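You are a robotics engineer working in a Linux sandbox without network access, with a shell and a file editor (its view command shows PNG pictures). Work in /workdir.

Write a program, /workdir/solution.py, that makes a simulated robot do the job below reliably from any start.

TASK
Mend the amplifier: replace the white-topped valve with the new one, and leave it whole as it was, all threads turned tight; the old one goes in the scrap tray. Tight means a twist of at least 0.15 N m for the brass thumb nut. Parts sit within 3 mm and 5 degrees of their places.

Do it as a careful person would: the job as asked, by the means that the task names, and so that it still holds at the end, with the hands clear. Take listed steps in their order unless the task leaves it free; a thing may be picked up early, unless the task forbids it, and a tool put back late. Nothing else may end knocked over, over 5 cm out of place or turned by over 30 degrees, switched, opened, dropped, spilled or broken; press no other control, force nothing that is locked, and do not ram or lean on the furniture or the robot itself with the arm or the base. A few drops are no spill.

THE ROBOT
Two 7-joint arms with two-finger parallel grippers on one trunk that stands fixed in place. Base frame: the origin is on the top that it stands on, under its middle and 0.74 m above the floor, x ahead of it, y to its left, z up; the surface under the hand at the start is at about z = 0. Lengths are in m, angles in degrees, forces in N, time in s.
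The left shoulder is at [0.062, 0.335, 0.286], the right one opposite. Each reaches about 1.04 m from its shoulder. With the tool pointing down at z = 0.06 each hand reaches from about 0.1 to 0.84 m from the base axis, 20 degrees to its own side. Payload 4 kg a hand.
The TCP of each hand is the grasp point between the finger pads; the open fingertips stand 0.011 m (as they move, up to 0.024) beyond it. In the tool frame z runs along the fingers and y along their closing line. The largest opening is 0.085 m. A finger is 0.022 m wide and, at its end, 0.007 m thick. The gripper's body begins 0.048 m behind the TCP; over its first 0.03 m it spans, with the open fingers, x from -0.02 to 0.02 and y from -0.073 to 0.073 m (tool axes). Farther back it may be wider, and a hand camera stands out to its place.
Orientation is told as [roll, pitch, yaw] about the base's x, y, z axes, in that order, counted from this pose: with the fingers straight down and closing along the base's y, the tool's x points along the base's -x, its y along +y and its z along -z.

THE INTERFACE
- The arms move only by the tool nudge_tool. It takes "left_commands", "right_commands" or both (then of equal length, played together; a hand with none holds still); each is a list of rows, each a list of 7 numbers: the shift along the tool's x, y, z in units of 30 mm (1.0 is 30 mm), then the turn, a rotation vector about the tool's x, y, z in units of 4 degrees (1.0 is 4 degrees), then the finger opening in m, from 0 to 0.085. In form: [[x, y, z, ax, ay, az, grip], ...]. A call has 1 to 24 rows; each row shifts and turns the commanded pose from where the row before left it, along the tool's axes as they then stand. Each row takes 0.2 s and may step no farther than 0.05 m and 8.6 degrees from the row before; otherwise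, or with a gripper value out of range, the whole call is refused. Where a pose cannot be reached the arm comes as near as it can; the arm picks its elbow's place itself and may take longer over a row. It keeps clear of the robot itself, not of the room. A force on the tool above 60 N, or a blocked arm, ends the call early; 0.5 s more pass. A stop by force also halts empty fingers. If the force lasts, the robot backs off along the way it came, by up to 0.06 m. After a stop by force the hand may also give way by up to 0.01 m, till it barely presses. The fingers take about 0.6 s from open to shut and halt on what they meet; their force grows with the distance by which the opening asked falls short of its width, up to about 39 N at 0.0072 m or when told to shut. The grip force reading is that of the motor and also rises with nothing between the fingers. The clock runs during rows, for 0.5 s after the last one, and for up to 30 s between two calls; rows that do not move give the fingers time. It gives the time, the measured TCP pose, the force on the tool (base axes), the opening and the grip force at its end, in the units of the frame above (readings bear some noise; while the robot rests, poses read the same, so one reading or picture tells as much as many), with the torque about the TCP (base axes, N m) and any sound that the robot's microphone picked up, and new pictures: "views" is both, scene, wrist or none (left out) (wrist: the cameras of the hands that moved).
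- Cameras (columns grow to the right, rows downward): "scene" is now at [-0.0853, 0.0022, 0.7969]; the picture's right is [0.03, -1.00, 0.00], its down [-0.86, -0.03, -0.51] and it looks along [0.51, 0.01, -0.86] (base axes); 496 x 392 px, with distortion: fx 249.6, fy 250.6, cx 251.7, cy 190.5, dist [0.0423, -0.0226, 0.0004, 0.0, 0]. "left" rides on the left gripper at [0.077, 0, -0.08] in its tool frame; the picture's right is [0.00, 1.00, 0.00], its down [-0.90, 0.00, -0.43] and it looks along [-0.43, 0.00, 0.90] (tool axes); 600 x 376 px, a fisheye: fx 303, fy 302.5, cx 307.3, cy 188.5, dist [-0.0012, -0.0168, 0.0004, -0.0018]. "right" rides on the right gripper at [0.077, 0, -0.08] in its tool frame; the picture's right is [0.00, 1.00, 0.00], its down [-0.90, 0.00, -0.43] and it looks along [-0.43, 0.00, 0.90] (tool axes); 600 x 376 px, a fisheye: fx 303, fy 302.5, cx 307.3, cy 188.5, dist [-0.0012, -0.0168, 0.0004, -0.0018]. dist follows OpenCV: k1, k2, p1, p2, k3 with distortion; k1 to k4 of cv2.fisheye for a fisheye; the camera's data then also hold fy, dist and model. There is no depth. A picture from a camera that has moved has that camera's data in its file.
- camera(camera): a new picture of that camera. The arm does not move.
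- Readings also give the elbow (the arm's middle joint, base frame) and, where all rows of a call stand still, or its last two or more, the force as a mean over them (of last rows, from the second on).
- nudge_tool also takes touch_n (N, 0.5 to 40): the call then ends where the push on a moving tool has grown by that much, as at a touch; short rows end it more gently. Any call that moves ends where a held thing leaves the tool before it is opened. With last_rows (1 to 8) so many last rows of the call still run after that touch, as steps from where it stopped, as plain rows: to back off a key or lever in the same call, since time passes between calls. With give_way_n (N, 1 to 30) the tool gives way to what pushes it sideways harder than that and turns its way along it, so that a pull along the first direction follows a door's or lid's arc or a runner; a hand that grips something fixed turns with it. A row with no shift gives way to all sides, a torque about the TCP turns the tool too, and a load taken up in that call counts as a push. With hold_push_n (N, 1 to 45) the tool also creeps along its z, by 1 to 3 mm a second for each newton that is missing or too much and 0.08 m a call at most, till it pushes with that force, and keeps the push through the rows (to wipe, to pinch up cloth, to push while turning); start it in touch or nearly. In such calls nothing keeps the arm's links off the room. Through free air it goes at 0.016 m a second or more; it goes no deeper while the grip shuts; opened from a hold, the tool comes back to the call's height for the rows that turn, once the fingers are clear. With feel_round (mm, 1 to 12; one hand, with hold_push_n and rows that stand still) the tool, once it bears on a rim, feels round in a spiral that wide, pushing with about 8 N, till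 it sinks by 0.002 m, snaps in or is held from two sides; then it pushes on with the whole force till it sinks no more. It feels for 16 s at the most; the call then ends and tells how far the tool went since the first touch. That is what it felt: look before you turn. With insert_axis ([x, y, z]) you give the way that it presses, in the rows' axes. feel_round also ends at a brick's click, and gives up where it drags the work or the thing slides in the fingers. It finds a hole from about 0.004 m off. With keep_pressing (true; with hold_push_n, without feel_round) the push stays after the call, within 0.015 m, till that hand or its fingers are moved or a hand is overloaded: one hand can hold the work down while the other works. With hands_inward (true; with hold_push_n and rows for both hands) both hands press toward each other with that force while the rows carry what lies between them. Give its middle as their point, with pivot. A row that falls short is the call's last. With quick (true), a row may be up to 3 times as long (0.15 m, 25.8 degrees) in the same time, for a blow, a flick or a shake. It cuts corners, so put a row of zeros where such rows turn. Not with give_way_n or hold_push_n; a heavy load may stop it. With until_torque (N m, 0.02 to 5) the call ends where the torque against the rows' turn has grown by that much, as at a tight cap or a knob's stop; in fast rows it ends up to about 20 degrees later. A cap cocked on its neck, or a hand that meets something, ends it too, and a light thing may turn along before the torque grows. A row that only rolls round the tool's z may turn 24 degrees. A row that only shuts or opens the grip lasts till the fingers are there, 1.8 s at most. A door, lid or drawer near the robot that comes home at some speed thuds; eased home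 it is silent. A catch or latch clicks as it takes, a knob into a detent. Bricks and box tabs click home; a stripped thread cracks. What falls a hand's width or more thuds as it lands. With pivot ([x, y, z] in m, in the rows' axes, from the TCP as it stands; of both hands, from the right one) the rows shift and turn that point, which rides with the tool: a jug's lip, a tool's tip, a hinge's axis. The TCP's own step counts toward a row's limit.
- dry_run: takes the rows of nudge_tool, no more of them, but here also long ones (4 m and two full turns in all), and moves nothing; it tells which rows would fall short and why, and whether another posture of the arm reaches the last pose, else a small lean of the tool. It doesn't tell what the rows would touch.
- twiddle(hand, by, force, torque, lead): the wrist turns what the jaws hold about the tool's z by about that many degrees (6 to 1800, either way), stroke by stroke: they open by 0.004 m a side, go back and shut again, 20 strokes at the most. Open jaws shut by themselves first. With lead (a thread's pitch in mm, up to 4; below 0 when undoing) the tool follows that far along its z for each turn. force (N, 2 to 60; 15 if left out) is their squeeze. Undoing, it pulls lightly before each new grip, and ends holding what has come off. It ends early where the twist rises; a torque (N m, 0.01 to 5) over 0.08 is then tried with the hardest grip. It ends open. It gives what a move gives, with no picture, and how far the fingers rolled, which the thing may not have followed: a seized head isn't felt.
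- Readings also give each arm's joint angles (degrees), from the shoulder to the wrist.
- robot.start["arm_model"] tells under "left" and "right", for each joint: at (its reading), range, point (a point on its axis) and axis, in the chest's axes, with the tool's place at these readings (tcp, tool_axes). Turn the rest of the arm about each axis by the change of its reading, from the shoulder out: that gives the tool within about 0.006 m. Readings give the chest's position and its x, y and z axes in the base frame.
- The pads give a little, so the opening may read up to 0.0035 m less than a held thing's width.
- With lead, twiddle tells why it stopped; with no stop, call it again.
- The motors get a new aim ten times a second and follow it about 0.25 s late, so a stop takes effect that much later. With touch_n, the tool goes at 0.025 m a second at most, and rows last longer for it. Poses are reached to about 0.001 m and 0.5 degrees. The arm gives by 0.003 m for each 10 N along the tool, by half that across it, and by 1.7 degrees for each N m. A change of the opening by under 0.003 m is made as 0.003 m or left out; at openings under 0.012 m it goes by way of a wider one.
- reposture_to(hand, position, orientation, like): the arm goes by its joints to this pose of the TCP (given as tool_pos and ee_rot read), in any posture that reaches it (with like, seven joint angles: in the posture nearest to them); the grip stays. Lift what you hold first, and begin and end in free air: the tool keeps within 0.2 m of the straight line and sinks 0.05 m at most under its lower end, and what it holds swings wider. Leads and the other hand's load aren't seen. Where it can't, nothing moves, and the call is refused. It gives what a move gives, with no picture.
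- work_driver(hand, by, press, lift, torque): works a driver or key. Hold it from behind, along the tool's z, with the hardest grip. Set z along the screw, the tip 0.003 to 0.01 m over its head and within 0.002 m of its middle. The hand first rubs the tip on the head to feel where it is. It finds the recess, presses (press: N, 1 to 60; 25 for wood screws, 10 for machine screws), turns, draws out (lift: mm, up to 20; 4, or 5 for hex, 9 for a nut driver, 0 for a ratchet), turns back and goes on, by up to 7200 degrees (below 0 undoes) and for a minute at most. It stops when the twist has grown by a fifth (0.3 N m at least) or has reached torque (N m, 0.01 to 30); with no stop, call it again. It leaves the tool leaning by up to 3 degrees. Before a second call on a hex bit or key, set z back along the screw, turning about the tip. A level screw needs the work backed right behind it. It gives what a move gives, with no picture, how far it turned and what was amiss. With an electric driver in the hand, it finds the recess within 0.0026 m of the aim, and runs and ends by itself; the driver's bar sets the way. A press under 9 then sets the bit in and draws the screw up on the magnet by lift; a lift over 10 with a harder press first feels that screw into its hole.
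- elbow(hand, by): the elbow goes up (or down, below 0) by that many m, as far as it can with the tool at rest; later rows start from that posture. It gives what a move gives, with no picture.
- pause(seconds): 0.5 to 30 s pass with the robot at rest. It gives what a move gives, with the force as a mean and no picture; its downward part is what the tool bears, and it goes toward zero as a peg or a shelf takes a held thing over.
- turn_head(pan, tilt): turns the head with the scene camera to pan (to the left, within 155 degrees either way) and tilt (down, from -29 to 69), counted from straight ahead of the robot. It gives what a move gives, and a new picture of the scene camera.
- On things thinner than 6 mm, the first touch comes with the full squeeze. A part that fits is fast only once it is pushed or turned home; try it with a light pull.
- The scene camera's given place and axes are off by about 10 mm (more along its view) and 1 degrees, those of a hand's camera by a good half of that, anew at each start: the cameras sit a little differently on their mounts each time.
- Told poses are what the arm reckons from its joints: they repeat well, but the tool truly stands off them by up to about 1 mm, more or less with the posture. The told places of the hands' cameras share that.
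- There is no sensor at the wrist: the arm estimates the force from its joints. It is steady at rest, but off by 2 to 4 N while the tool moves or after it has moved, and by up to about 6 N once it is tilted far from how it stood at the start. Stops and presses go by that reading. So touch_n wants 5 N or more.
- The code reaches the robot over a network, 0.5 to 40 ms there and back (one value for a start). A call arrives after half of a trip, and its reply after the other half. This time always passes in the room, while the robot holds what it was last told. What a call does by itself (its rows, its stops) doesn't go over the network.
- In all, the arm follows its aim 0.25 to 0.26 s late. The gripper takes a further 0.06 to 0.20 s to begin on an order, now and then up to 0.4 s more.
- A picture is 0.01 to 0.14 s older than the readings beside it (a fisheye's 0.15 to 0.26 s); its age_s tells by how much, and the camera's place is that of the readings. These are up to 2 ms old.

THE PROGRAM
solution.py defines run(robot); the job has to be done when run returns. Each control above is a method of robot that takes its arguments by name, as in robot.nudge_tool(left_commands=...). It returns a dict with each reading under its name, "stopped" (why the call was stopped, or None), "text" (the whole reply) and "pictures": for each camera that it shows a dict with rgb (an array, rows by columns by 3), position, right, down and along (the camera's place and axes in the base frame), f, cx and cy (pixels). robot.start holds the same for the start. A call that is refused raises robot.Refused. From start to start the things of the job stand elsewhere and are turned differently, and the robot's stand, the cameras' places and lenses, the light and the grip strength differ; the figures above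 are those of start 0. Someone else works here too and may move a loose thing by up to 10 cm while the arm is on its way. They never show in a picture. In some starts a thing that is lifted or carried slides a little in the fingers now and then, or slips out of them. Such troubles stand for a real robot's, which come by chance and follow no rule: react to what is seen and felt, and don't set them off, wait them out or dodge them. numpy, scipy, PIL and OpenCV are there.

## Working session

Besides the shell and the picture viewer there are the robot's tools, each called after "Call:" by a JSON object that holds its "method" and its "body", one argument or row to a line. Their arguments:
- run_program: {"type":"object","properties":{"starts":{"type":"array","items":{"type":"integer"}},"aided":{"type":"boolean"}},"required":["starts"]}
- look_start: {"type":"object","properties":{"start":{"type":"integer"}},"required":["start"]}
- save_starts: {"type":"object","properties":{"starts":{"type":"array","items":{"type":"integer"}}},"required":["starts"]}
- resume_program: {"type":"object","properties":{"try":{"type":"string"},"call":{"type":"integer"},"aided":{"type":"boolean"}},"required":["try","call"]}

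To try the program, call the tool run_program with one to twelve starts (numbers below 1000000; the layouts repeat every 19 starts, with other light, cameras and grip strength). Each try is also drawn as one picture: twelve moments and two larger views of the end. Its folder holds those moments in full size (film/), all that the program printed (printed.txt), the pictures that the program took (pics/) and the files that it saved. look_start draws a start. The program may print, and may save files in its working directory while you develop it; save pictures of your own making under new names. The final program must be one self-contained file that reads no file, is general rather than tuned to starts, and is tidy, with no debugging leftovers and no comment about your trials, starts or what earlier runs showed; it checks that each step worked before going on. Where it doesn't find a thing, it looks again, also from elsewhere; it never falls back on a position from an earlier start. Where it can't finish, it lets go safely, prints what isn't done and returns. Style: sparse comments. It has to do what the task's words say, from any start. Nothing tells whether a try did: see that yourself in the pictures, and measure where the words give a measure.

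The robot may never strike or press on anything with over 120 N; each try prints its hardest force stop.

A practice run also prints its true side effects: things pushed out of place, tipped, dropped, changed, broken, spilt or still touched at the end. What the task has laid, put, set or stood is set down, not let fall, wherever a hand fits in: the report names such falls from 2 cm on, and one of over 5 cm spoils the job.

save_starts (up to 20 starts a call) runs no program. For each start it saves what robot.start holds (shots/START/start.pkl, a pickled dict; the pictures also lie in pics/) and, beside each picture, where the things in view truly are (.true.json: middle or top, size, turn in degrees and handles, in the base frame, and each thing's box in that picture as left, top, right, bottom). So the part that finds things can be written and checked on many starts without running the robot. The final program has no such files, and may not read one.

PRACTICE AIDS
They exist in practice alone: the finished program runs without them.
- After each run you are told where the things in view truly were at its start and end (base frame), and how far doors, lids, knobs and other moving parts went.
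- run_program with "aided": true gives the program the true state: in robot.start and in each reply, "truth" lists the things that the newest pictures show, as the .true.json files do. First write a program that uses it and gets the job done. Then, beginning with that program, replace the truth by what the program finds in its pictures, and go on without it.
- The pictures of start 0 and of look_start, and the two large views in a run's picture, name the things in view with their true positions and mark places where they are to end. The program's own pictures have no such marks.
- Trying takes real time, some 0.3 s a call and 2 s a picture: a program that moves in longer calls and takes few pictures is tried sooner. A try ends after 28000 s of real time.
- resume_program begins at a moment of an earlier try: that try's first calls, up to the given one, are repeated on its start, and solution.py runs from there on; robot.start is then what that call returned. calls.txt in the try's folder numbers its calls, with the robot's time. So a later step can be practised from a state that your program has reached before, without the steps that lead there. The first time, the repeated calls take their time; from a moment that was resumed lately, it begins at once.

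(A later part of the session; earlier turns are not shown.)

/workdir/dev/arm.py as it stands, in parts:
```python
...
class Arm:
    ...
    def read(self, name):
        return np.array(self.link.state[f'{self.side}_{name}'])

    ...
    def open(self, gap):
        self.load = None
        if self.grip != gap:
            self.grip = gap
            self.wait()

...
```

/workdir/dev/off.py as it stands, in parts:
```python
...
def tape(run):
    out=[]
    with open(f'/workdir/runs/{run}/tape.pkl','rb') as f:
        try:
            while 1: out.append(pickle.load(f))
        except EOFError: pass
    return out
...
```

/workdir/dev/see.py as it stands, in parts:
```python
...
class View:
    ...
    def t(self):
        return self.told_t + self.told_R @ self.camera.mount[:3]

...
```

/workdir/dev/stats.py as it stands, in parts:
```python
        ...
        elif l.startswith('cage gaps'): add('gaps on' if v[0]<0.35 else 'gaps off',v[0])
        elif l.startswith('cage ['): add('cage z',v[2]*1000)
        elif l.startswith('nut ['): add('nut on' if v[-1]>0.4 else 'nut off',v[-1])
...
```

Call:
{"method": "run_program", "body": {
  "starts": [116,122,123,124,125,126,127,128,129,130,131,132],
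  "aided": true
}}

```text
start 116: the program ran to its end; ended at 935 s after 451 calls; force stops 0; side effects: none; picture: runs/075_start116/film.png
truly, at the start (base frame, m): black valve cage middle [0.271, 0.04, 0.105], turned -90.0 degrees; valve middle [0.271, 0.074, 0.097], turned -90.0 degrees; valve middle [0.218, -0.234, 0.024], turned -22.0 degrees; brass thumb nut middle [0.271, 0.04, 0.152], turned -90.0 degrees; white-topped valve middle [0.271, 0.006, 0.097], turned -90.0 degrees; scrap tray top [0.235, 0.245, 0.013], turned -90.0 degrees; valve amplifier middle [0.299, 0.04, 0.084], turned -90.0 degrees; amplifier leaflet middle [0.553, 0.056, 0.133], turned -94.0 degrees; scrap tray middle [0.235, 0.245, 0.021], turned -90.0 degrees; blue parts board middle [0.295, 0.04, 0.013], turned -90.0 degrees
truly, at the end (base frame, m): black valve cage middle [0.271, 0.04, 0.105], turned -90.0 degrees; valve middle [0.271, 0.074, 0.097], turned -90.0 degrees; valve middle [0.271, 0.006, 0.097], turned -88.0 degrees; brass thumb nut middle [0.271, 0.04, 0.151], turned 101.0 degrees; white-topped valve middle [0.235, 0.243, 0.028], turned 16.0 degrees; scrap tray top [0.235, 0.245, 0.013], turned -90.0 degrees; valve amplifier middle [0.299, 0.04, 0.084], turned -90.0 degrees; blue parts board middle [0.295, 0.04, 0.013], turned -90.0 degrees; amplifier leaflet middle [0.553, 0.056, 0.133], turned -94.0 degrees; scrap tray middle [0.235, 0.245, 0.021], turned -90.0 degrees
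fit_new_valve: the new valve is not where it was
Done.

start 122: the program ran to its end; ended at 932 s after 435 calls; force stops 0; side effects: none; picture: runs/075_start122/film.png
truly, at the start (base frame, m): black valve cage middle [0.271, 0.04, 0.105], turned -90.0 degrees; valve middle [0.271, 0.074, 0.097], turned -90.0 degrees; valve middle [0.155, -0.219, 0.021], turned 139.0 degrees; brass thumb nut middle [0.271, 0.04, 0.152], turned -90.0 degrees; white-topped valve middle [0.271, 0.006, 0.097], turned -90.0 degrees; scrap tray top [0.235, 0.245, 0.013], turned -90.0 degrees; valve amplifier middle [0.299, 0.04, 0.084], turned -90.0 degrees; amplifier leaflet middle [0.552, 0.061, 0.133], turned -92.0 degrees; blue parts board middle [0.295, 0.04, 0.013], turned -90.0 degrees; scrap tray middle [0.235, 0.245, 0.021], turned -90.0 degrees
truly, at the end (base frame, m): black valve cage middle [0.271, 0.04, 0.105], turned -90.0 degrees; valve middle [0.271, 0.074, 0.097], turned -90.0 degrees; valve middle [0.271, 0.006, 0.097], turned -91.0 degrees; brass thumb nut middle [0.271, 0.04, 0.151], turned -160.0 degrees; white-topped valve middle [0.234, 0.243, 0.028], turned 16.0 degrees; scrap tray top [0.235, 0.245, 0.013], turned -90.0 degrees; valve amplifier middle [0.299, 0.04, 0.084], turned -90.0 degrees; blue parts board middle [0.295, 0.04, 0.013], turned -90.0 degrees; amplifier leaflet middle [0.552, 0.061, 0.133], turned -92.0 degrees; scrap tray middle [0.235, 0.245, 0.021], turned -90.0 degrees
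remove_nut: the nut slipped out of the left hand
Done.

start 123: the program ran to its end; ended at 941 s after 445 calls; force stops 0; side effects: none; picture: runs/075_start123/film.png
truly, at the start (base frame, m): black valve cage middle [0.221, -0.01, 0.105], turned -90.0 degrees; valve middle [0.221, 0.024, 0.097], turned -90.0 degrees; valve middle [0.26, -0.344, 0.015], turned 156.0 degrees; brass thumb nut middle [0.221, -0.01, 0.152], turned -90.0 degrees; white-topped valve middle [0.221, -0.044, 0.097], turned -90.0 degrees; scrap tray top [0.185, 0.195, 0.013], turned -90.0 degrees; valve amplifier middle [0.249, -0.01, 0.084], turned -90.0 degrees; amplifier leaflet middle [0.509, -0.086, 0.133], turned -90.0 degrees; blue parts board middle [0.245, -0.01, 0.013], turned -90.0 degrees; scrap tray middle [0.185, 0.195, 0.021], turned -90.0 degrees
truly, at the end (base frame, m): black valve cage middle [0.221, -0.01, 0.105], turned -89.0 degrees; valve middle [0.221, 0.024, 0.097], turned -90.0 degrees; valve middle [0.221, -0.044, 0.097], turned -89.0 degrees; brass thumb nut middle [0.221, -0.01, 0.151], turned 87.0 degrees; white-topped valve middle [0.188, 0.195, 0.028], turned 16.0 degrees; scrap tray top [0.185, 0.195, 0.013], turned -90.0 degrees; valve amplifier middle [0.249, -0.01, 0.084], turned -90.0 degrees; blue parts board middle [0.245, -0.01, 0.013], turned -90.0 degrees; scrap tray middle [0.185, 0.195, 0.021], turned -90.0 degrees; amplifier leaflet middle [0.509, -0.086, 0.133], turned -90.0 degrees
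refit_cage: the fingers met something beside the cage
Done.

start 124: the program ran to its end; ended at 884 s after 409 calls; force stops 0; side effects: none; picture: runs/075_start124/film.png
truly, at the start (base frame, m): black valve cage middle [0.271, 0.04, 0.105], turned -90.0 degrees; valve middle [0.271, 0.074, 0.097], turned -90.0 degrees; valve middle [0.173, -0.228, 0.024], turned 177.0 degrees; brass thumb nut middle [0.271, 0.04, 0.152], turned -90.0 degrees; white-topped valve middle [0.271, 0.006, 0.097], turned -90.0 degrees; scrap tray top [0.235, 0.245, 0.013], turned -90.0 degrees; amplifier leaflet middle [0.549, 0.0, 0.133], turned -87.0 degrees; valve amplifier middle [0.299, 0.04, 0.084], turned -90.0 degrees; blue parts board middle [0.295, 0.04, 0.013], turned -90.0 degrees; scrap tray middle [0.235, 0.245, 0.021], turned -90.0 degrees
truly, at the end (base frame, m): black valve cage middle [0.271, 0.041, 0.105], turned -90.0 degrees; valve middle [0.271, 0.074, 0.097], turned -90.0 degrees; valve middle [0.271, 0.006, 0.097], turned -91.0 degrees; brass thumb nut middle [0.271, 0.04, 0.151], turned 92.0 degrees; white-topped valve middle [0.235, 0.244, 0.028], turned 16.0 degrees; scrap tray top [0.235, 0.245, 0.013], turned -90.0 degrees; valve amplifier middle [0.299, 0.04, 0.084], turned -90.0 degrees; blue parts board middle [0.295, 0.04, 0.013], turned -90.0 degrees; amplifier leaflet middle [0.549, 0.0, 0.133], turned -87.0 degrees; scrap tray middle [0.235, 0.245, 0.021], turned -90.0 degrees
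Done.

start 125: the program ran to its end; ended at 862 s after 405 calls; force stops 0; side effects: none; picture: runs/075_start125/film.png
truly, at the start (base frame, m): black valve cage middle [0.271, -0.06, 0.105], turned -90.0 degrees; valve middle [0.271, -0.026, 0.097], turned -90.0 degrees; valve middle [0.276, -0.254, 0.025], turned 117.0 degrees; brass thumb nut middle [0.271, -0.06, 0.152], turned -90.0 degrees; white-topped valve middle [0.271, -0.094, 0.097], turned -90.0 degrees; scrap tray top [0.235, 0.145, 0.013], turned -90.0 degrees; valve amplifier middle [0.299, -0.06, 0.084], turned -90.0 degrees; amplifier leaflet middle [0.555, -0.045, 0.133], turned -87.0 degrees; scrap tray middle [0.235, 0.145, 0.021], turned -90.0 degrees; blue parts board middle [0.295, -0.06, 0.013], turned -90.0 degrees
truly, at the end (base frame, m): black valve cage middle [0.271, -0.061, 0.105], turned -90.0 degrees; valve middle [0.271, -0.027, 0.097], turned -90.0 degrees; valve middle [0.271, -0.095, 0.097], turned -91.0 degrees; brass thumb nut middle [0.271, -0.061, 0.151], turned 90.0 degrees; white-topped valve middle [0.236, 0.144, 0.028], turned 16.0 degrees; scrap tray top [0.235, 0.145, 0.013], turned -90.0 degrees; valve amplifier middle [0.299, -0.061, 0.084], turned -90.0 degrees; blue parts board middle [0.295, -0.06, 0.013], turned -90.0 degrees; amplifier leaflet middle [0.555, -0.045, 0.133], turned -87.0 degrees; scrap tray middle [0.235, 0.145, 0.021], turned -90.0 degrees
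Done.

start 126: the program ran to its end; ended at 875 s after 405 calls; force stops 0; side effects: none; picture: runs/075_start126/film.png
truly, at the start (base frame, m): black valve cage middle [0.221, -0.01, 0.105], turned -90.0 degrees; valve middle [0.221, 0.024, 0.097], turned -90.0 degrees; valve middle [0.232, -0.226, 0.025], turned -133.0 degrees; brass thumb nut middle [0.221, -0.01, 0.152], turned -90.0 degrees; white-topped valve middle [0.221, -0.044, 0.097], turned -90.0 degrees; scrap tray top [0.185, 0.195, 0.013], turned -90.0 degrees; amplifier leaflet middle [0.507, 0.023, 0.133], turned -90.0 degrees; valve amplifier middle [0.249, -0.01, 0.084], turned -90.0 degrees; scrap tray middle [0.185, 0.195, 0.021], turned -90.0 degrees; blue parts board middle [0.245, -0.01, 0.013], turned -90.0 degrees
truly, at the end (base frame, m): black valve cage middle [0.222, -0.011, 0.105], turned -90.0 degrees; valve middle [0.221, 0.024, 0.097], turned -90.0 degrees; valve middle [0.221, -0.044, 0.097], turned -89.0 degrees; brass thumb nut middle [0.221, -0.01, 0.151], turned 88.0 degrees; white-topped valve middle [0.183, 0.193, 0.028], turned 15.0 degrees; scrap tray top [0.185, 0.195, 0.013], turned -90.0 degrees; valve amplifier middle [0.249, -0.01, 0.084], turned -90.0 degrees; blue parts board middle [0.245, -0.01, 0.013], turned -90.0 degrees; scrap tray middle [0.185, 0.195, 0.021], turned -90.0 degrees; amplifier leaflet middle [0.507, 0.023, 0.133], turned -90.0 degrees
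Done.

start 127: the program ran to its end; ended at 895 s after 411 calls; force stops 0; side effects: none; picture: runs/075_start127/film.png
truly, at the start (base frame, m): black valve cage middle [0.271, -0.11, 0.105], turned -90.0 degrees; valve middle [0.271, -0.076, 0.097], turned -90.0 degrees; valve middle [0.292, -0.354, 0.025], turned -151.0 degrees; brass thumb nut middle [0.271, -0.11, 0.152], turned -90.0 degrees; white-topped valve middle [0.271, -0.144, 0.097], turned -90.0 degrees; scrap tray top [0.235, 0.095, 0.013], turned -90.0 degrees; valve amplifier middle [0.299, -0.11, 0.084], turned -90.0 degrees; amplifier leaflet middle [0.546, -0.141, 0.133], turned -88.0 degrees
truly, at the end (base frame, m): black valve cage middle [0.271, -0.111, 0.105], turned -90.0 degrees; valve middle [0.271, -0.076, 0.097], turned -90.0 degrees; valve middle [0.271, -0.144, 0.097], turned -90.0 degrees; brass thumb nut middle [0.271, -0.11, 0.151], turned 91.0 degrees; white-topped valve middle [0.234, 0.096, 0.028], turned 16.0 degrees; scrap tray top [0.235, 0.095, 0.013], turned -90.0 degrees; valve amplifier middle [0.299, -0.11, 0.084], turned -90.0 degrees; blue parts board middle [0.295, -0.11, 0.013], turned -90.0 degrees; amplifier leaflet middle [0.546, -0.141, 0.133], turned -88.0 degrees; scrap tray middle [0.235, 0.095, 0.021], turned -90.0 degrees
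Done.

start 128: the program ran to its end; ended at 899 s after 415 calls; force stops 0; side effects: none; picture: runs/075_start128/film.png
truly, at the start (base frame, m): black valve cage middle [0.271, 0.04, 0.105], turned -90.0 degrees; valve middle [0.271, 0.074, 0.097], turned -90.0 degrees; valve middle [0.304, -0.22, 0.025], turned 3.0 degrees; brass thumb nut middle [0.271, 0.04, 0.152], turned -90.0 degrees; white-topped valve middle [0.271, 0.006, 0.097], turned -90.0 degrees; scrap tray top [0.235, 0.245, 0.013], turned -90.0 degrees; amplifier leaflet middle [0.539, 0.105, 0.133], turned -90.0 degrees; valve amplifier middle [0.299, 0.04, 0.084], turned -90.0 degrees; scrap tray middle [0.235, 0.245, 0.021], turned -90.0 degrees; blue parts board middle [0.295, 0.04, 0.013], turned -90.0 degrees
truly, at the end (base frame, m): black valve cage middle [0.272, 0.04, 0.105], turned -90.0 degrees; valve middle [0.271, 0.074, 0.097], turned -90.0 degrees; valve middle [0.271, 0.006, 0.097], turned -89.0 degrees; brass thumb nut middle [0.271, 0.04, 0.151], turned 104.0 degrees; white-topped valve middle [0.232, 0.243, 0.028], turned 4.0 degrees; scrap tray top [0.235, 0.245, 0.013], turned -90.0 degrees; valve amplifier middle [0.299, 0.04, 0.084], turned -90.0 degrees; blue parts board middle [0.295, 0.04, 0.013], turned -90.0 degrees; amplifier leaflet middle [0.539, 0.105, 0.133], turned -90.0 degrees; scrap tray middle [0.235, 0.245, 0.021], turned -90.0 degrees
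Done.

start 129: the program ran to its end; ended at 943 s after 441 calls; force stops 0; side effects: none; picture: runs/075_start129/film.png
truly, at the start (base frame, m): black valve cage middle [0.271, 0.04, 0.105], turned -90.0 degrees; valve middle [0.271, 0.074, 0.097], turned -90.0 degrees; valve middle [0.305, -0.219, 0.025], turned 87.0 degrees; brass thumb nut middle [0.271, 0.04, 0.152], turned -90.0 degrees; white-topped valve middle [0.271, 0.006, 0.097], turned -90.0 degrees; scrap tray top [0.235, 0.245, 0.013], turned -90.0 degrees; valve amplifier middle [0.299, 0.04, 0.084], turned -90.0 degrees; amplifier leaflet middle [0.553, 0.093, 0.133], turned -91.0 degrees; blue parts board middle [0.295, 0.04, 0.013], turned -90.0 degrees; scrap tray middle [0.235, 0.245, 0.021], turned -90.0 degrees
truly, at the end (base frame, m): black valve cage middle [0.271, 0.039, 0.105], turned -90.0 degrees; valve middle [0.271, 0.074, 0.097], turned -90.0 degrees; valve middle [0.271, 0.006, 0.097], turned -90.0 degrees; brass thumb nut middle [0.271, 0.04, 0.151], turned 105.0 degrees; white-topped valve middle [0.234, 0.243, 0.028], turned 17.0 degrees; scrap tray top [0.235, 0.245, 0.013], turned -90.0 degrees; valve amplifier middle [0.299, 0.04, 0.084], turned -90.0 degrees; blue parts board middle [0.295, 0.04, 0.013], turned -90.0 degrees; scrap tray middle [0.235, 0.245, 0.021], turned -90.0 degrees; amplifier leaflet middle [0.553, 0.093, 0.133], turned -91.0 degrees
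remove_cage: the cage slipped out of the left hand
Done.

start 130: the program ran to its end; ended at 899 s after 411 calls; force stops 0; side effects: none; picture: runs/075_start130/film.png
truly, at the start (base frame, m): black valve cage middle [0.271, 0.04, 0.105], turned -90.0 degrees; valve middle [0.271, 0.074, 0.097], turned -90.0 degrees; valve middle [0.253, -0.228, 0.024], turned 56.0 degrees; brass thumb nut middle [0.271, 0.04, 0.152], turned -90.0 degrees; white-topped valve middle [0.271, 0.006, 0.097], turned -90.0 degrees; scrap tray top [0.235, 0.245, 0.013], turned -90.0 degrees; valve amplifier middle [0.299, 0.04, 0.084], turned -90.0 degrees; amplifier leaflet middle [0.551, 0.06, 0.133], turned -89.0 degrees; blue parts board middle [0.295, 0.04, 0.013], turned -90.0 degrees; scrap tray middle [0.235, 0.245, 0.021], turned -90.0 degrees
truly, at the end (base frame, m): black valve cage middle [0.272, 0.04, 0.105], turned -90.0 degrees; valve middle [0.271, 0.074, 0.097], turned -90.0 degrees; valve middle [0.271, 0.006, 0.097], turned -90.0 degrees; brass thumb nut middle [0.271, 0.04, 0.151], turned 103.0 degrees; white-topped valve middle [0.235, 0.244, 0.028], turned 16.0 degrees; scrap tray top [0.235, 0.245, 0.013], turned -90.0 degrees; valve amplifier middle [0.299, 0.04, 0.084], turned -90.0 degrees; blue parts board middle [0.295, 0.04, 0.013], turned -90.0 degrees; amplifier leaflet middle [0.551, 0.06, 0.133], turned -89.0 degrees; scrap tray middle [0.235, 0.245, 0.021], turned -90.0 degrees
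Done.

start 131: the program ran to its end; ended at 888 s after 409 calls; force stops 0; side effects: none; picture: runs/075_start131/film.png
truly, at the start (base frame, m): black valve cage middle [0.321, -0.01, 0.105], turned -90.0 degrees; valve middle [0.321, 0.024, 0.097], turned -90.0 degrees; valve middle [0.186, -0.245, 0.015], turned 157.0 degrees; brass thumb nut middle [0.321, -0.01, 0.152], turned -90.0 degrees; white-topped valve middle [0.321, -0.044, 0.097], turned -90.0 degrees; scrap tray top [0.285, 0.195, 0.013], turned -90.0 degrees; valve amplifier middle [0.349, -0.01, 0.084], turned -90.0 degrees; scrap tray middle [0.285, 0.195, 0.021], turned -90.0 degrees; blue parts board middle [0.345, -0.01, 0.013], turned -90.0 degrees; amplifier leaflet middle [0.596, -0.003, 0.133], turned -89.0 degrees
truly, at the end (base frame, m): black valve cage middle [0.321, -0.01, 0.105], turned -90.0 degrees; valve middle [0.321, 0.024, 0.097], turned -90.0 degrees; valve middle [0.321, -0.044, 0.097], turned -89.0 degrees; brass thumb nut middle [0.321, -0.01, 0.151], turned 100.0 degrees; white-topped valve middle [0.284, 0.195, 0.028], turned 16.0 degrees; scrap tray top [0.285, 0.195, 0.013], turned -90.0 degrees; valve amplifier middle [0.349, -0.01, 0.084], turned -90.0 degrees; blue parts board middle [0.345, -0.01, 0.013], turned -90.0 degrees; amplifier leaflet middle [0.596, -0.003, 0.133], turned -89.0 degrees; scrap tray middle [0.285, 0.195, 0.021], turned -90.0 degrees
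Done.

start 132: the program ran to its end; ended at 1087 s after 532 calls; force stops 0; side effects: none; picture: runs/075_start132/film.png
truly, at the start (base frame, m): black valve cage middle [0.221, -0.01, 0.105], turned -90.0 degrees; valve middle [0.221, 0.024, 0.097], turned -90.0 degrees; valve middle [0.248, -0.22, 0.025], turned 68.0 degrees; brass thumb nut middle [0.221, -0.01, 0.152], turned -90.0 degrees; white-topped valve middle [0.221, -0.044, 0.097], turned -90.0 degrees; scrap tray top [0.185, 0.195, 0.013], turned -90.0 degrees; amplifier leaflet middle [0.49, -0.036, 0.133], turned -91.0 degrees; valve amplifier middle [0.249, -0.01, 0.084], turned -90.0 degrees
truly, at the end (base frame, m): black valve cage middle [0.221, -0.009, 0.105], turned -90.0 degrees; valve middle [0.221, 0.025, 0.097], turned -90.0 degrees; valve middle [0.221, -0.043, 0.097], turned -89.0 degrees; brass thumb nut middle [0.221, -0.009, 0.151], turned 89.0 degrees; white-topped valve middle [0.186, 0.194, 0.028], turned 16.0 degrees; scrap tray top [0.185, 0.195, 0.013], turned -90.0 degrees; valve amplifier middle [0.249, -0.009, 0.084], turned -90.0 degrees; blue parts board middle [0.245, -0.01, 0.013], turned -90.0 degrees; amplifier leaflet middle [0.491, -0.036, 0.133], turned -91.0 degrees; scrap tray middle [0.185, 0.195, 0.021], turned -90.0 degrees
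refit_cage: the cage slipped out of the left hand
refit_cage: the cage slipped out of the left hand
Done.
```

```bash
cd /workdir; sed -i "s/elif l.startswith('cage \['): add('cage z',v\[2\]\*1000)/elif l.startswith('cage ['): add('cage share',v[7]); add('cage slotted',v[8])\n        elif l.startswith('lid ['): add('lid share',v[-1]); add('lid off',np.linalg.norm(v[:3])*1000)/" dev/stats.py; python dev/stats.py 075; for s in 122 124; do grep -E "tighten|start_nut" runs/075_start$s/log.txt | sed -E 's/ q\[[^]]*\]//' | cut -c1-330 | head -24; echo; done
```

```text
amp still              n= 12 min 0.48 (075_start130:340) 10% 0.49 med 0.53 max 0.62 (075_start127:336)
behind stands          n= 12 min 0.01 (075_start116:156) 10% 0.01 med 0.01 max 0.02 (075_start128:156)
cage share             n= 31 min 0.55 (075_start123:355) 10% 0.58 med 0.68 max 0.76 (075_start125:308)
cage slotted           n= 31 min 2.22 (075_start132:356) 10% 2.57 med 2.90 max 3.22 (075_start132:390)
cal board              n= 24 min 494.00 (075_start122:25) 10% 537.00 med 567.00 max 618.00 (075_start131:25)
cal chassis            n= 24 min 326.00 (075_start122:25) 10% 369.00 med 414.00 max 471.00 (075_start125:25)
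cal nut                n= 24 min 102.00 (075_start129:49) 10% 112.00 med 146.00 max 175.00 (075_start116:25)
close share cage       n= 13 min 0.27 (075_start123:366) 10% 0.33 med 0.38 max 0.57 (075_start130:332)
close share nut        n= 13 min 0.82 (075_start116:410) 10% 0.87 med 1.00 max 1.00 (075_start132:492)
close share tray       n= 12 min 0.33 (075_start122:228) 10% 0.34 med 0.61 max 0.73 (075_start116:203)
close shift cage       n= 13 min 0.22 (075_start129:362) 10% 0.28 med 0.40 max 1.30 (075_start126:327)
close shift nut        n= 13 min 0.71 (075_start122:396) 10% 0.78 med 1.56 max 2.26 (075_start123:404)
close shift tray       n= 12 min 0.72 (075_start122:228) 10% 1.79 med 2.62 max 3.04 (075_start124:202)
dark in tray           n= 12 min 1.00 (075_start127:207) 10% 1.00 med 1.00 max 1.00 (075_start132:208)
dome ratio             n= 12 min 3.58 (075_start127:155) 10% 3.59 med 3.99 max 4.39 (075_start124:157)
dome white             n= 12 min 135.34 (075_start128:156) 10% 137.99 med 162.37 max 214.24 (075_start127:155)
held support           n= 36 min 176.00 (075_start127:180) 10% 203.00 med 325.00 max 364.00 (075_start122:280)
lid off                n= 24 min 0.90 (075_start128:355) 10% 1.12 med 1.73 max 2.67 (075_start131:121)
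lid share              n= 24 min 0.54 (075_start131:351) 10% 0.67 med 0.75 max 0.95 (075_start128:122)
lying place            n= 12 min 1.00 (075_start116:196) 10% 1.00 med 1.00 max 1.00 (075_start132:197)
nut off                n= 13 min 0.00 (075_start116:396) 10% 0.00 med 0.00 max 0.01 (075_start127:353)
nut on                 n= 24 min 0.72 (075_start130:410) 10% 0.76 med 0.86 max 0.96 (075_start125:58)
nut out                n= 12 min 0.00 (075_start122:424) 10% 0.00 med 0.00 max 0.02 (075_start124:398)
ridge held             n= 36 min 60.53 (075_start124:181) 10% 72.25 med 99.57 max 137.09 (075_start116:291)
ridge seated           n= 30 min 28.31 (075_start122:329) 10% 48.75 med 78.36 max 174.96 (075_start127:300)
share amp              n=111 min 0.26 (075_start122:382) 10% 0.28 med 0.34 max 0.51 (075_start131:288)
share cage             n= 30 min 0.53 (075_start123:355) 10% 0.57 med 0.67 max 0.75 (075_start125:308)
share new valve        n= 13 min 0.38 (075_start129:232) 10% 0.39 med 0.54 max 0.64 (075_start124:213)
share nut              n= 13 min 0.64 (075_start122:388) 10% 0.83 med 1.00 max 1.00 (075_start132:486)
share tray             n= 12 min 0.62 (075_start132:197) 10% 0.64 med 0.81 max 0.88 (075_start125:194)
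share valve close      n= 12 min 0.36 (075_start116:235) 10% 0.39 med 0.51 max 0.60 (075_start126:220)
top level new valve    n= 37 min 0.00 (075_start116:235) 10% 28.89 med 48.33 max 126.00 (075_start127:219)
405 723.3 refit_nut.start_nut.travel L6  [270.2,42.1,211.3] [-0.1,0.2,-102.6] F[0.2,-0.3,1.3] g25.6 
406 724.2 refit_nut.start_nut.move L2  [270.7,41.6,194.9] [0.0,0.2,-102.7] F[-0.2,-3.5,2.4] g25.6 
407 725.0 refit_nut.start_nut.move.arrive L1  [270.6,41.7,194.8] [0.0,0.1,-102.7] F[-0.4,-3.3,2.3] g25.6 
408 728.7 refit_nut.start_nut.feel L16 {'touch_n': 6} [270.5,40.5,177.1] [0.3,-0.3,-102.7] F[0.5,-2.8,3.1] g25.6 stopped in row 16 (left hand): the force on the tool changed by as much as was asked; the commanded pose now lies on the row's line, as far along as the tool got
409 730.0 refit_nut.start_nut.feel L4 {'touch_n': 6} [270.5,40.5,177.1] [0.3,-0.4,-102.7] F[0.3,-2.5,2.7] g25.6 stopped in row 3 (left hand): the force on the tool changed by as much as was asked; the commanded pose now lies on the row's line, as far along as the tool got
410 737.4 refit_nut.start_nut.spin L23 {'hold_push_n': 4} [271.1,41.1,176.5] [-0.3,-0.5,-6.7] F[3.1,-1.1,3.4] g25.6 
411 738.9 refit_nut.start_nut.lifts_off.feel L9 {'touch_n': 7} [271.1,41.1,176.5] [-0.2,-0.6,-6.8] F[0.7,-0.4,1.8] g25.6 stopped in row 5 (left hand): the force on the tool changed by as much as was asked; the commanded pose now lies on the row's line, as far along as the tool got
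412 740.1 refit_nut.start_nut.lifts_off.feel L9 {'touch_n': 7} [271.2,41.0,176.5] [-0.1,-0.2,-6.7] F[-0.2,-0.6,2.4] g25.6 stopped in row 3 (left hand): the force on the tool changed by as much as was asked; the commanded pose now lies on the row's line, as far along as the tool got
413 741.0 refit_nut.start_nut.open.wait L1  [269.8,41.6,176.5] [-0.1,-0.2,-6.7] F[0.9,-0.8,1.1] g38.4 
414 745.0 refit_nut.tighten.travel L17  [270.2,42.0,176.3] [0.0,0.0,125.8] F[0.8,-0.1,1.8] g38.4 
415 781.3 refit_nut.tighten L {'by': 540, 'force': 30, 'torque': 0.23, 'lead': 0.8} [271.1,40.5,175.4] [0.4,0.1,-54.6] F[0.3,-2.2,0.1] g38.0 fingers rolled: 540.0 | strokes: 4
416 786.7 refit_nut.tighten.travel L24  [269.7,41.2,175.9] [0.3,0.2,125.7] F[0.1,-2.3,1.2] g38.0 
417 787.4 refit_nut.tighten.travel.arrive L1  [271.0,42.1,174.5] [0.1,-0.2,125.0] F[1.0,-2.8,0.9] g38.0 
418 823.9 refit_nut.tighten L {'by': 540, 'force': 30, 'torque': 0.23, 'lead': 0.8} [270.7,41.0,173.6] [0.3,0.0,-54.9] F[0.2,-0.9,1.8] g38.0 fingers rolled: 540.0 | strokes: 4
419 829.2 refit_nut.tighten.travel L24  [271.0,40.9,173.4] [0.1,0.0,125.3] F[-0.1,-1.1,2.5] g38.0 
420 866.0 refit_nut.tighten L {'by': 540, 'force': 30, 'torque': 0.23, 'lead': 0.8} [271.1,40.5,172.6] [0.2,0.2,-54.9] F[1.4,-0.9,-0.6] g38.0 fingers rolled: 540.0 | strokes: 4
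421 871.3 refit_nut.tighten.travel L24  [270.2,41.0,172.4] [0.1,-0.1,125.3] F[0.1,-1.7,2.6] g38.0 
422 901.4 refit_nut.tighten L {'by': 540, 'force': 30, 'torque': 0.23, 'lead': 0.8} [271.2,41.9,172.0] [0.0,-0.1,66.9] F[-0.2,-0.8,1.8] g38.0 fingers rolled: 295.0 | strokes: 4 | stopped: the twist at the wrist rose to the torque asked for
423 903.5 refit_nut.tighten.travel L8  [269.9,41.7,171.2] [0.2,-0.2,125.2] F[-1.5,-1.1,2.6] g38.0 
424 915.2 refit_nut.tighten L {'by': 540, 'force': 30, 'torque': 0.23, 'lead': 0.8} [270.3,41.6,171.2] [0.1,-0.1,122.7] F[1.8,-1.0,0.9] g38.0 fingers rolled: 1.0 | strokes: 2 | stopped: the twist at the wrist rose to the torque asked for
425 916.4 refit_nut.tighten.shut.wait L1  [270.3,41.6,171.2] [0.1,-0.2,122.7] F[1.6,-1.0,1.2] g24.9 
426 917.3 refit_nut.tighten.spin L2  [270.4,41.7,171.2] [0.1,-0.1,103.0] F[0.2,-0.1,2.1] g25.6 
427 918.2 refit_nut.tighten.open.wait L1  [270.6,41.6,171.2] [0.1,-0.1,102.5] F[0.6,-0.4,1.7] g38.4 
428 919.4 refit_nut.tighten.back_off.move L3  [270.2,41.5,211.4] [0.0,-0.1,102.5] F[-0.3,-0.5,2.0] g38.4 

373 668.8 refit_nut.start_nut.travel L24  [270.3,41.4,216.1] [0.0,0.2,-140.9] F[0.9,-0.5,1.1] g25.5 
374 670.3 refit_nut.start_nut.travel L5  [270.4,40.6,210.4] [0.1,0.2,-102.6] F[-0.2,0.2,0.3] g25.5 
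375 671.2 refit_nut.start_nut.move L2  [270.4,41.4,193.3] [0.1,0.2,-102.7] F[-1.0,0.3,0.7] g25.5 
376 671.9 refit_nut.start_nut.move.arrive L1  [271.5,39.9,194.6] [-0.1,0.0,-102.4] F[-0.7,0.1,0.4] g25.5 
377 672.7 refit_nut.start_nut.move.arrive L1  [270.2,40.9,194.5] [-0.1,0.0,-102.4] F[-0.8,-0.3,0.7] g25.5 
378 673.4 refit_nut.start_nut.move.arrive L1  [271.3,41.2,193.9] [-0.1,0.0,-102.4] F[-1.1,-0.2,0.6] g25.5 
379 675.7 refit_nut.start_nut.feel L16 {'touch_n': 6} [271.2,41.1,185.9] [-0.1,0.0,-102.4] F[-0.2,-0.7,2.0] g25.5 stopped in row 9 (left hand): the force on the tool changed by as much as was asked; the commanded pose now lies on the row's line, as far along as the tool got
380 677.0 refit_nut.start_nut.feel L10 {'touch_n': 6} [271.2,41.1,185.9] [-0.1,0.0,-102.4] F[-0.2,-0.5,2.2] g25.5 stopped in row 4 (left hand): the force on the tool changed by as much as was asked; the commanded pose now lies on the row's line, as far along as the tool got
381 681.5 refit_nut.start_nut.wait L2 {'hold_push_n': 6, 'feel_round': 4} [270.6,38.8,176.9] [0.1,-0.3,-102.4] F[0.4,-0.6,1.5] g25.5 the left tool went since the first touch: [-0.0007, -0.0024, -0.009] | stopped in row 2 (left hand): it sank and bears again, or is held from two sides; the commanded pose is now the measured one
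382 689.0 refit_nut.start_nut.spin L23 {'hold_push_n': 4} [272.2,39.9,176.3] [-0.1,-0.2,-6.4] F[3.0,3.7,3.3] g25.5 
383 690.6 refit_nut.start_nut.lifts_off.feel L9 {'touch_n': 7} [272.2,39.9,176.3] [-0.1,-0.3,-6.4] F[2.8,1.5,0.5] g25.5 stopped in row 6 (left hand): the force on the tool changed by as much as was asked; the commanded pose now lies on the row's line, as far along as the tool got
384 692.1 refit_nut.start_nut.lifts_off.feel L9 {'touch_n': 7} [272.1,39.9,176.3] [-0.1,-0.3,-6.4] F[3.2,1.6,0.4] g25.5 stopped in row 4 (left hand): the force on the tool changed by as much as was asked; the commanded pose now lies on the row's line, as far along as the tool got
385 693.0 refit_nut.start_nut.open.wait L1  [270.5,38.1,176.2] [-0.1,-0.3,-6.4] F[0.5,0.4,1.2] g37.7 
386 696.9 refit_nut.tighten.travel L17  [269.5,39.9,176.6] [0.5,0.2,125.6] F[-0.5,0.4,1.3] g37.7 
387 697.6 refit_nut.tighten.travel.arrive L1  [271.3,40.7,174.9] [-0.2,-0.1,125.5] F[-1.1,-0.4,1.0] g37.7 
388 734.2 refit_nut.tighten L {'by': 540, 'force': 30, 'torque': 0.23, 'lead': 0.8} [271.0,39.5,174.4] [0.4,-0.1,-54.7] F[0.1,-0.8,-0.4] g38.0 fingers rolled: 540.0 | strokes: 4
389 739.5 refit_nut.tighten.travel L24  [271.2,39.5,174.4] [0.0,-0.1,125.9] F[0.8,-0.7,0.8] g38.0 
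390 740.3 refit_nut.tighten.travel.arrive L1  [270.4,40.9,174.0] [0.0,-0.1,125.3] F[1.1,-0.8,1.3] g38.0 
391 776.8 refit_nut.tighten L {'by': 540, 'force': 30, 'torque': 0.23, 'lead': 0.8} [271.0,39.5,173.4] [0.3,-0.2,-54.9] F[-0.4,-1.0,0.3] g38.0 fingers rolled: 540.0 | strokes: 4
392 782.1 refit_nut.tighten.travel L24  [271.4,39.6,173.3] [0.1,-0.2,125.8] F[-0.3,-0.2,0.0] g38.0 
393 818.5 refit_nut.tighten L {'by': 540, 'force': 30, 'torque': 0.23, 'lead': 0.8} [270.8,39.7,172.4] [0.6,-0.1,-54.5] F[0.4,-0.7,1.2] g38.0 fingers rolled: 540.0 | strokes: 4
394 823.9 refit_nut.tighten.travel L24  [270.7,38.8,172.3] [0.1,-0.3,125.6] F[0.3,-0.2,1.5] g38.0 
395 824.7 refit_nut.tighten.travel.arrive L1  [271.0,41.4,172.5] [-0.2,0.2,125.4] F[0.3,-0.3,1.3] g38.0 
396 853.9 refit_nut.tighten L {'by': 540, 'force': 30, 'torque': 0.23, 'lead': 0.8} [270.6,39.6,171.9] [-0.1,0.0,75.2] F[0.1,0.6,1.4] g38.0 fingers rolled: 269.0 | strokes: 4 | stopped: the twist at the wrist rose to the torque asked for
```

View /workdir/runs/075_start132/film.png

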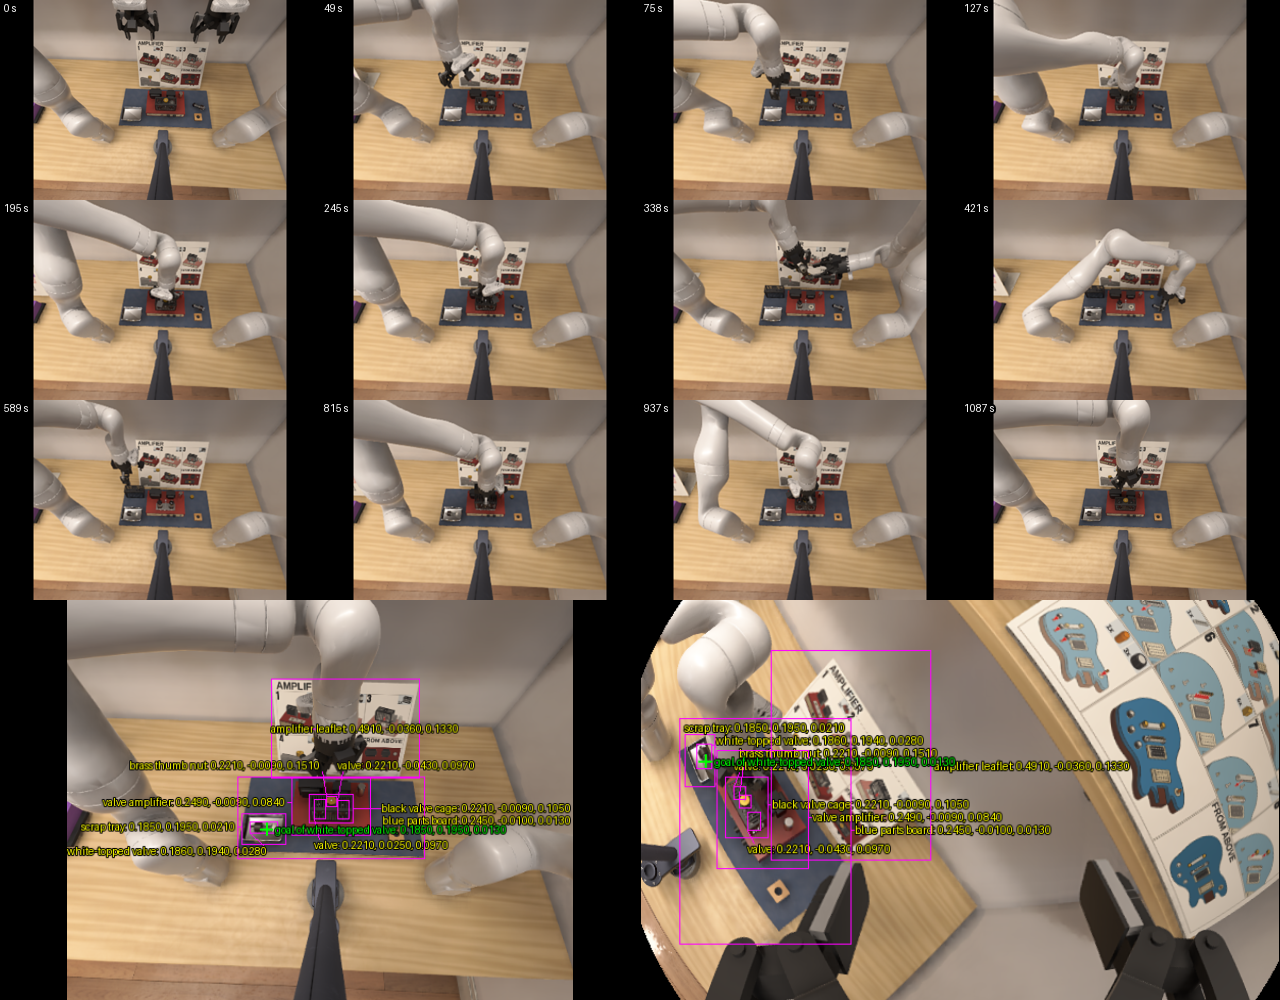

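```bash
cd /workdir && cat > dev/t43.py <<'EOF'
exec(open('/workdir/dev/rp.py').read())
import re
for d in sorted(glob.glob(f'/workdir/runs/{sys.argv[1]}_*')):
    run=d.split('/')[-1]; t=tape(run)
    n=max(i for i,c in enumerate(t) if i and c[0]=='twiddle'); s=t[n][1]['hand']
    print(run,[round(t[k][2][s+'_wrist_torque'][2],2) for k in range(n,n+5)],'crack' if any('crack' in c[2]['text'] for c in t[1:]) else '')
EOF
python dev/t43.py 075; grep -n -E "take_lying_valve.back_off|present" runs/075_start12[47]/log.txt runs/075_start131/log.txt | sed -E 's/ q\[[^]]*\]//' | cut -c1-190 | head -40; grep -E "take_valve.back_off|hold_level|inspect" runs/075_start124/log.txt | sed -E 's/ q\[[^]]*\]//' | cut -c1-170 | head -12
```

```text
075_start116 [0.0, 0.01, 0.16, 0.03, -0.08] 
075_start122 [0.05, 0.06, 0.46, 0.01, -0.02] 
075_start123 [-0.15, -0.15, 0.27, -0.05, -0.19] 
075_start124 [0.13, 0.12, 0.49, 0.32, 0.11] 
075_start125 [0.12, 0.14, 0.62, 0.13, -0.09] 
075_start126 [0.03, 0.02, 0.29, 0.06, -0.08] 
075_start127 [-0.25, -0.27, 0.01, -0.26, -0.12] 
075_start128 [0.17, 0.19, 0.45, 0.11, 0.04] 
075_start129 [-0.07, -0.02, 0.28, 0.03, -0.09] 
075_start130 [0.07, 0.04, 0.31, 0.03, -0.06] 
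075_start131 [0.02, -0.01, -0.01, -0.04, -0.16] 
075_start132 [-0.19, -0.21, -0.14, -0.35, -0.31] 
runs/075_start124/log.txt:315:224 424.0 take_valve.take_lying_valve.back_off.move R4  [181.3,-189.4,74.4] [0.4,-24.7,-100.1] F[-1.2,-1.1,-0.8] g31.7 
runs/075_start124/log.txt:317:225 426.0 present.cross.rise.move R7  [180.6,-191.3,240.5] [0.4,-24.6,-100.1] F[-0.8,0.6,-0.9] g31.7 
runs/075_start124/log.txt:319:226 431.1 fit_new_valve.present.cross.travel R23  [328.5,-13.3,249.1] [178.7,-79.9,-88.3] F[3.7,-7.4,-0.7] g31.7 
runs/075_start124/log.txt:321:227 434.9 fit_new_valve.present.cross.swing L {'like': '[50,-3,0,108,0,75,-73]'} [240.0,112.7,315.2] [0.0,0.0,-156.5] F[1.4,0.1,1.7] g55.9 
runs/075_start124/log.txt:322:228 440.2 fit_new_valve.present.cross.travel L24  [326.3,34.6,335.9] [-17.3,7.5,21.3] F[0.9,0.8,1.9] g55.9 
runs/075_start124/log.txt:323:229 440.9 fit_new_valve.present.cross.travel L1  [330.1,31.9,337.3] [-19.2,5.2,14.5] F[1.2,1.0,1.7] g55.9 
runs/075_start124/log.txt:324:230 441.6 fit_new_valve.present.pass_up.travel L1  [328.3,30.1,337.1] [-19.1,5.2,14.4] F[1.4,1.2,1.4] g55.9 
runs/075_start124/log.txt:325:231 444.2 fit_new_valve.present.pass_up.feel L10 {'touch_n': 7} [327.7,14.3,292.1] [-19.1,5.2,14.4] F[1.1,1.3,2.5] g55.9 
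runs/075_start124/log.txt:327:233 446.4 present.pass_up.open.wait R1  [328.1,-13.3,249.3] [179.4,-79.8,-88.9] F[3.7,-7.3,-0.4] g55.9 
runs/075_start124/log.txt:328:234 447.8 present.pass_up.back_off.move R4  [328.8,-63.1,240.6] [179.3,-79.9,-88.9] F[2.9,-6.7,0.2] g55.9 
runs/075_start127/log.txt:322:224 419.3 take_valve.take_lying_valve.back_off.move R4  [317.5,-347.6,78.3] [-0.2,-9.4,-152.0] F[0.0,-1.0,-2.2] g31.6 
runs/075_start127/log.txt:324:225 421.2 present.cross.rise.move R7  [316.7,-348.5,240.8] [-0.2,-9.3,-152.1] F[-0.5,0.3,-2.9] g31.6 
runs/075_start127/log.txt:326:226 425.4 fit_new_valve.present.cross.travel R18  [331.1,-14.1,251.6] [0.2,-82.1,89.3] F[0.3,-0.3,-7.4] g31.6 
runs/075_start127/log.txt:328:227 429.1 fit_new_valve.present.cross.swing L {'like': '[50,-3,0,108,0,75,-74]'} [240.0,113.6,314.6] [-0.1,0.0,-156.6] F[-0.6,-0.8,-0.8] g56.4 
runs/075_start127/log.txt:330:228 434.5 fit_new_valve.present.cross.travel L24  [327.2,34.7,336.1] [-17.5,7.6,21.4] F[-1.5,-0.2,-0.3] g56.4 
runs/075_start127/log.txt:331:229 435.2 fit_new_valve.present.cross.travel L1  [330.2,30.8,337.6] [-19.2,4.9,14.5] F[-1.6,0.0,-0.2] g56.4 
runs/075_start127/log.txt:332:230 435.9 fit_new_valve.present.pass_up.travel L1  [331.6,30.0,338.5] [-19.1,5.0,14.5] F[-0.9,0.4,0.3] g56.4 
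runs/075_start127/log.txt:333:231 436.8 present.pass_up.travel.arrive L1  [330.7,30.2,336.7] [-19.1,5.0,14.0] F[0.3,-0.7,0.0] g56.4 
runs/075_start127/log.txt:334:232 439.4 fit_new_valve.present.pass_up.feel L10 {'touch_n': 7} [330.1,13.4,290.5] [-19.1,5.1,14.0] F[-0.1,-0.5,0.5] g56.4 
runs/075_start127/log.txt:337:234 441.6 present.pass_up.open.wait R1  [331.0,-14.2,252.2] [-0.7,-82.1,90.3] F[0.4,-0.5,-7.2] g56.4 
runs/075_start127/log.txt:338:235 442.9 present.pass_up.back_off.move R4  [330.5,-63.8,259.3] [-0.8,-82.1,90.3] F[0.1,1.2,-7.4] g56.4 
runs/075_start131/log.txt:317:228 427.5 take_valve.take_lying_valve.back_off.move L4  [182.6,-260.7,70.7] [0.0,2.3,77.4] F[0.2,-0.2,-2.1] g32.1 
runs/075_start131/log.txt:319:229 429.4 present.cross.rise.move L7  [181.8,-260.6,240.9] [0.1,2.3,77.4] F[1.0,0.3,-0.4] g32.1 
runs/075_start131/log.txt:321:230 430.3 present.cross.rise.move L2  [208.5,-245.9,241.9] [0.1,2.4,77.4] F[0.0,0.0,-1.0] g32.1 
runs/075_start131/log.txt:323:231 435.7 fit_new_valve.present.cross.travel L24  [318.0,-15.7,254.0] [28.2,-65.1,-135.5] F[1.1,2.5,-1.2] g32.1 
runs/075_start131/log.txt:325:232 436.9 fit_new_valve.present.cross.travel L3  [330.9,13.2,255.8] [0.3,-70.2,-90.2] F[1.3,2.2,-1.1] g32.1 
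runs/075_start131/log.txt:327:233 438.1 fit_new_valve.present.open.wait R1  [213.1,-272.8,775.0] [-54.7,1.6,111.1] F[-0.3,0.7,0.5] g55.9 
runs/075_start131/log.txt:328:234 441.8 fit_new_valve.present.cross.swing R {'like': '[50,-3,0,108,0,75,-27]'} [240.0,-113.7,315.0] [0.0,0.0,-157.0] F[-0.5,0.9,0.5] g55.9 
runs/075_start131/log.txt:329:235 446.1 fit_new_valve.present.cross.travel R19  [330.9,-31.4,337.1] [19.0,4.9,-14.3] F[0.2,0.8,0.6] g55.9 
runs/075_start131/log.txt:330:236 446.8 fit_new_valve.present.pass_up.travel R1  [330.5,-31.1,337.2] [19.0,4.8,-14.3] F[-0.5,1.3,0.5] g55.9 
runs/075_start131/log.txt:331:237 449.4 fit_new_valve.present.pass_up.feel R10 {'touch_n': 7} [330.8,-14.2,290.4] [19.0,4.9,-14.3] F[-0.8,0.5,0.1] g55.9 
runs/075_start131/log.txt:334:239 451.9 present.pass_up.open.wait L1  [330.8,13.3,255.8] [0.4,-70.3,-90.3] F[0.4,2.3,-0.7] g55.9 
runs/075_start131/log.txt:336:240 453.2 present.pass_up.back_off.move L4  [331.0,60.1,272.7] [0.5,-70.3,-90.3] F[0.8,1.4,0.2] g55.9 
164 326.8 take_old_valve.take_valve.back_off.move L7  [271.6,6.9,142.0] [-0.3,0.1,90.2] F[0.3,-1.2,0.6] g28.9 heard: pop
165 328.9 take_old_valve.take_valve.back_off.move L8  [270.2,6.7,251.9] [-0.3,0.1,90.2] F[-0.1,1.2,-0.3] g28.9 
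166 329.6 inspect.cross.rise.move L1  [270.1,6.9,260.1] [-0.3,0.1,90.2] F[-0.5,0.8,0.0] g28.9 
167 332.3 hold_level.inspect.cross.travel L11  [330.1,15.0,290.7] [-19.6,5.1,14.3] F[0.7,1.9,-0.1] g28.9 
168 333.5 hold_level.inspect.open.wait R1  [213.6,-272.9,775.3] [-47.1,-32.8,83.2] F[0.6,-2.5,0.2] g55.9 
169 337.2 hold_level.inspect.cross.swing R {'like': '[50,-3,0,108,0,75,-70]'} [240.0,-113.8,314.9] [0.1,-0.1,159.4] F[0.4,-1.4,-0.8] g55.9 
170 340.9 hold_level.inspect.cross.travel R15  [330.4,-59.4,271.7] [-1.1,-70.2,91.1] F[1.8,-5.1,0.6] g56.4 
171 341.9 hold_level.inspect.look.picture R {'seconds': 0.5} [330.2,-58.4,271.7] [-1.0,-70.2,91.1] F[2.0,-5.0,0.7] g55.9 
172  hold_level.inspect.look.picture R 
173 344.9 scrap_old_valve.hold_level.inspect.travel L12  [329.1,14.5,291.0] [5.2,19.5,106.1] F[0.6,1.6,0.4] g28.9 
174 345.9 hold_level.inspect.look.picture R {'seconds': 0.5} [330.2,-58.4,271.6] [-1.0,-70.2,91.0] F[2.0,-5.0,0.7] g55.9 
175  hold_level.inspect.look.picture R 
```

```bash
cd /workdir && cat > dev/t44.py <<'EOF'
exec(open('/workdir/dev/rp.py').read())
for d in sorted(glob.glob(f'/workdir/runs/{sys.argv[1]}_*')):
    run=d.split('/')[-1]; t=tape(run)
    n=max(i for i,c in enumerate(t) if i and c[0]=='twiddle'); s=t[n][1]['hand']
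    out=[]
    for k in range(n-2,n+5):
        r=t[k][2]; tr=[x for x in r.get('truth') or [] if 'nut' in x['name']]
        out.append((t[k][0][:3],tr and tr[0]['yaw'],round(r[s+'_ee_rot'][2]),round(r[s+'_wrist_torque'][2],2)))
    print(run,out)
print(tr)
EOF
python dev/t44.py 075
```

```text
075_start116 [('twi', 105.0, 76, 0.03), ('nud', 105.0, 126, 0.03), ('twi', 102.0, 124, 0.0), ('nud', 102.0, 124, 0.01), ('nud', 101.0, 104, 0.16), ('nud', 101.0, 104, 0.03), ('nud', 101.0, 104, -0.08)]
075_start122 [('twi', -143.0, 67, -0.09), ('nud', -143.0, 125, 0.08), ('twi', -148.0, 123, 0.05), ('nud', -148.0, 123, 0.06), ('nud', -160.0, 103, 0.46), ('nud', -160.0, 102, 0.01), ('nud', -160.0, 102, -0.02)]
075_start123 [('twi', 103.0, 43, -0.1), ('nud', 103.0, 115, -0.09), ('twi', 101.0, 102, -0.15), ('nud', 101.0, 102, -0.15), ('nud', 87.0, 82, 0.27), ('nud', 87.0, 82, -0.05), ('nud', 87.0, 82, -0.19)]
075_start124 [('twi', 105.0, 75, 0.29), ('nud', 105.0, 125, 0.3), ('twi', 97.0, 123, 0.13), ('nud', 97.0, 123, 0.12), ('nud', 92.0, 103, 0.49), ('nud', 92.0, 103, 0.32), ('nud', 92.0, 103, 0.11)]
075_start125 [('twi', 106.0, 46, 0.05), ('nud', 106.0, 118, 0.06), ('twi', 104.0, 104, 0.12), ('nud', 104.0, 104, 0.14), ('nud', 90.0, 85, 0.62), ('nud', 90.0, 84, 0.13), ('nud', 90.0, 85, -0.09)]
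075_start126 [('twi', 101.0, 41, 0.07), ('nud', 101.0, 115, 0.14), ('twi', 98.0, 99, 0.03), ('nud', 98.0, 99, 0.02), ('nud', 88.0, 80, 0.29), ('nud', 88.0, 79, 0.06), ('nud', 88.0, 79, -0.08)]
075_start127 [('twi', 101.0, 42, -0.21), ('nud', 101.0, 115, -0.24), ('twi', 99.0, 99, -0.25), ('nud', 99.0, 99, -0.27), ('nud', 92.0, 80, 0.01), ('nud', 91.0, 79, -0.26), ('nud', 91.0, 79, -0.12)]
075_start128 [('twi', 118.0, 58, 0.0), ('nud', 118.0, 126, 0.14), ('twi', 115.0, 116, 0.17), ('nud', 115.0, 116, 0.19), ('nud', 104.0, 96, 0.45), ('nud', 104.0, 95, 0.11), ('nud', 104.0, 95, 0.04)]
075_start129 [('twi', 119.0, 59, 0.22), ('nud', 119.0, 126, 0.04), ('twi', 115.0, 116, -0.07), ('nud', 115.0, 116, -0.02), ('nud', 105.0, 96, 0.28), ('nud', 105.0, 96, 0.03), ('nud', 105.0, 96, -0.09)]
075_start130 [('twi', 114.0, 54, 0.0), ('nud', 114.0, 126, -0.03), ('twi', 109.0, 110, 0.07), ('nud', 109.0, 110, 0.04), ('nud', 103.0, 90, 0.31), ('nud', 103.0, 90, 0.03), ('nud', 103.0, 90, -0.06)]
075_start131 [('twi', 104.0, 75, -0.17), ('nud', 104.0, 127, -0.12), ('twi', 100.0, 123, 0.02), ('nud', 100.0, 123, -0.01), ('nud', 100.0, 103, -0.01), ('nud', 100.0, 103, -0.04), ('nud', 100.0, 103, -0.16)]
075_start132 [('twi', 100.0, 41, -0.06), ('nud', 100.0, 115, -0.12), ('twi', 99.0, 100, -0.19), ('nud', 99.0, 100, -0.21), ('nud', 89.0, 80, -0.14), ('nud', 89.0, 79, -0.35), ('nud', 89.0, 79, -0.31)]
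[{'name': 'brass thumb nut', 'centre': [0.221, -0.009, 0.151], 'size': [0.025, 0.025, 0.013], 'yaw': 89.0, 'tilt': 0, 'foot_top_z': [0.145, 0.158]}]
```

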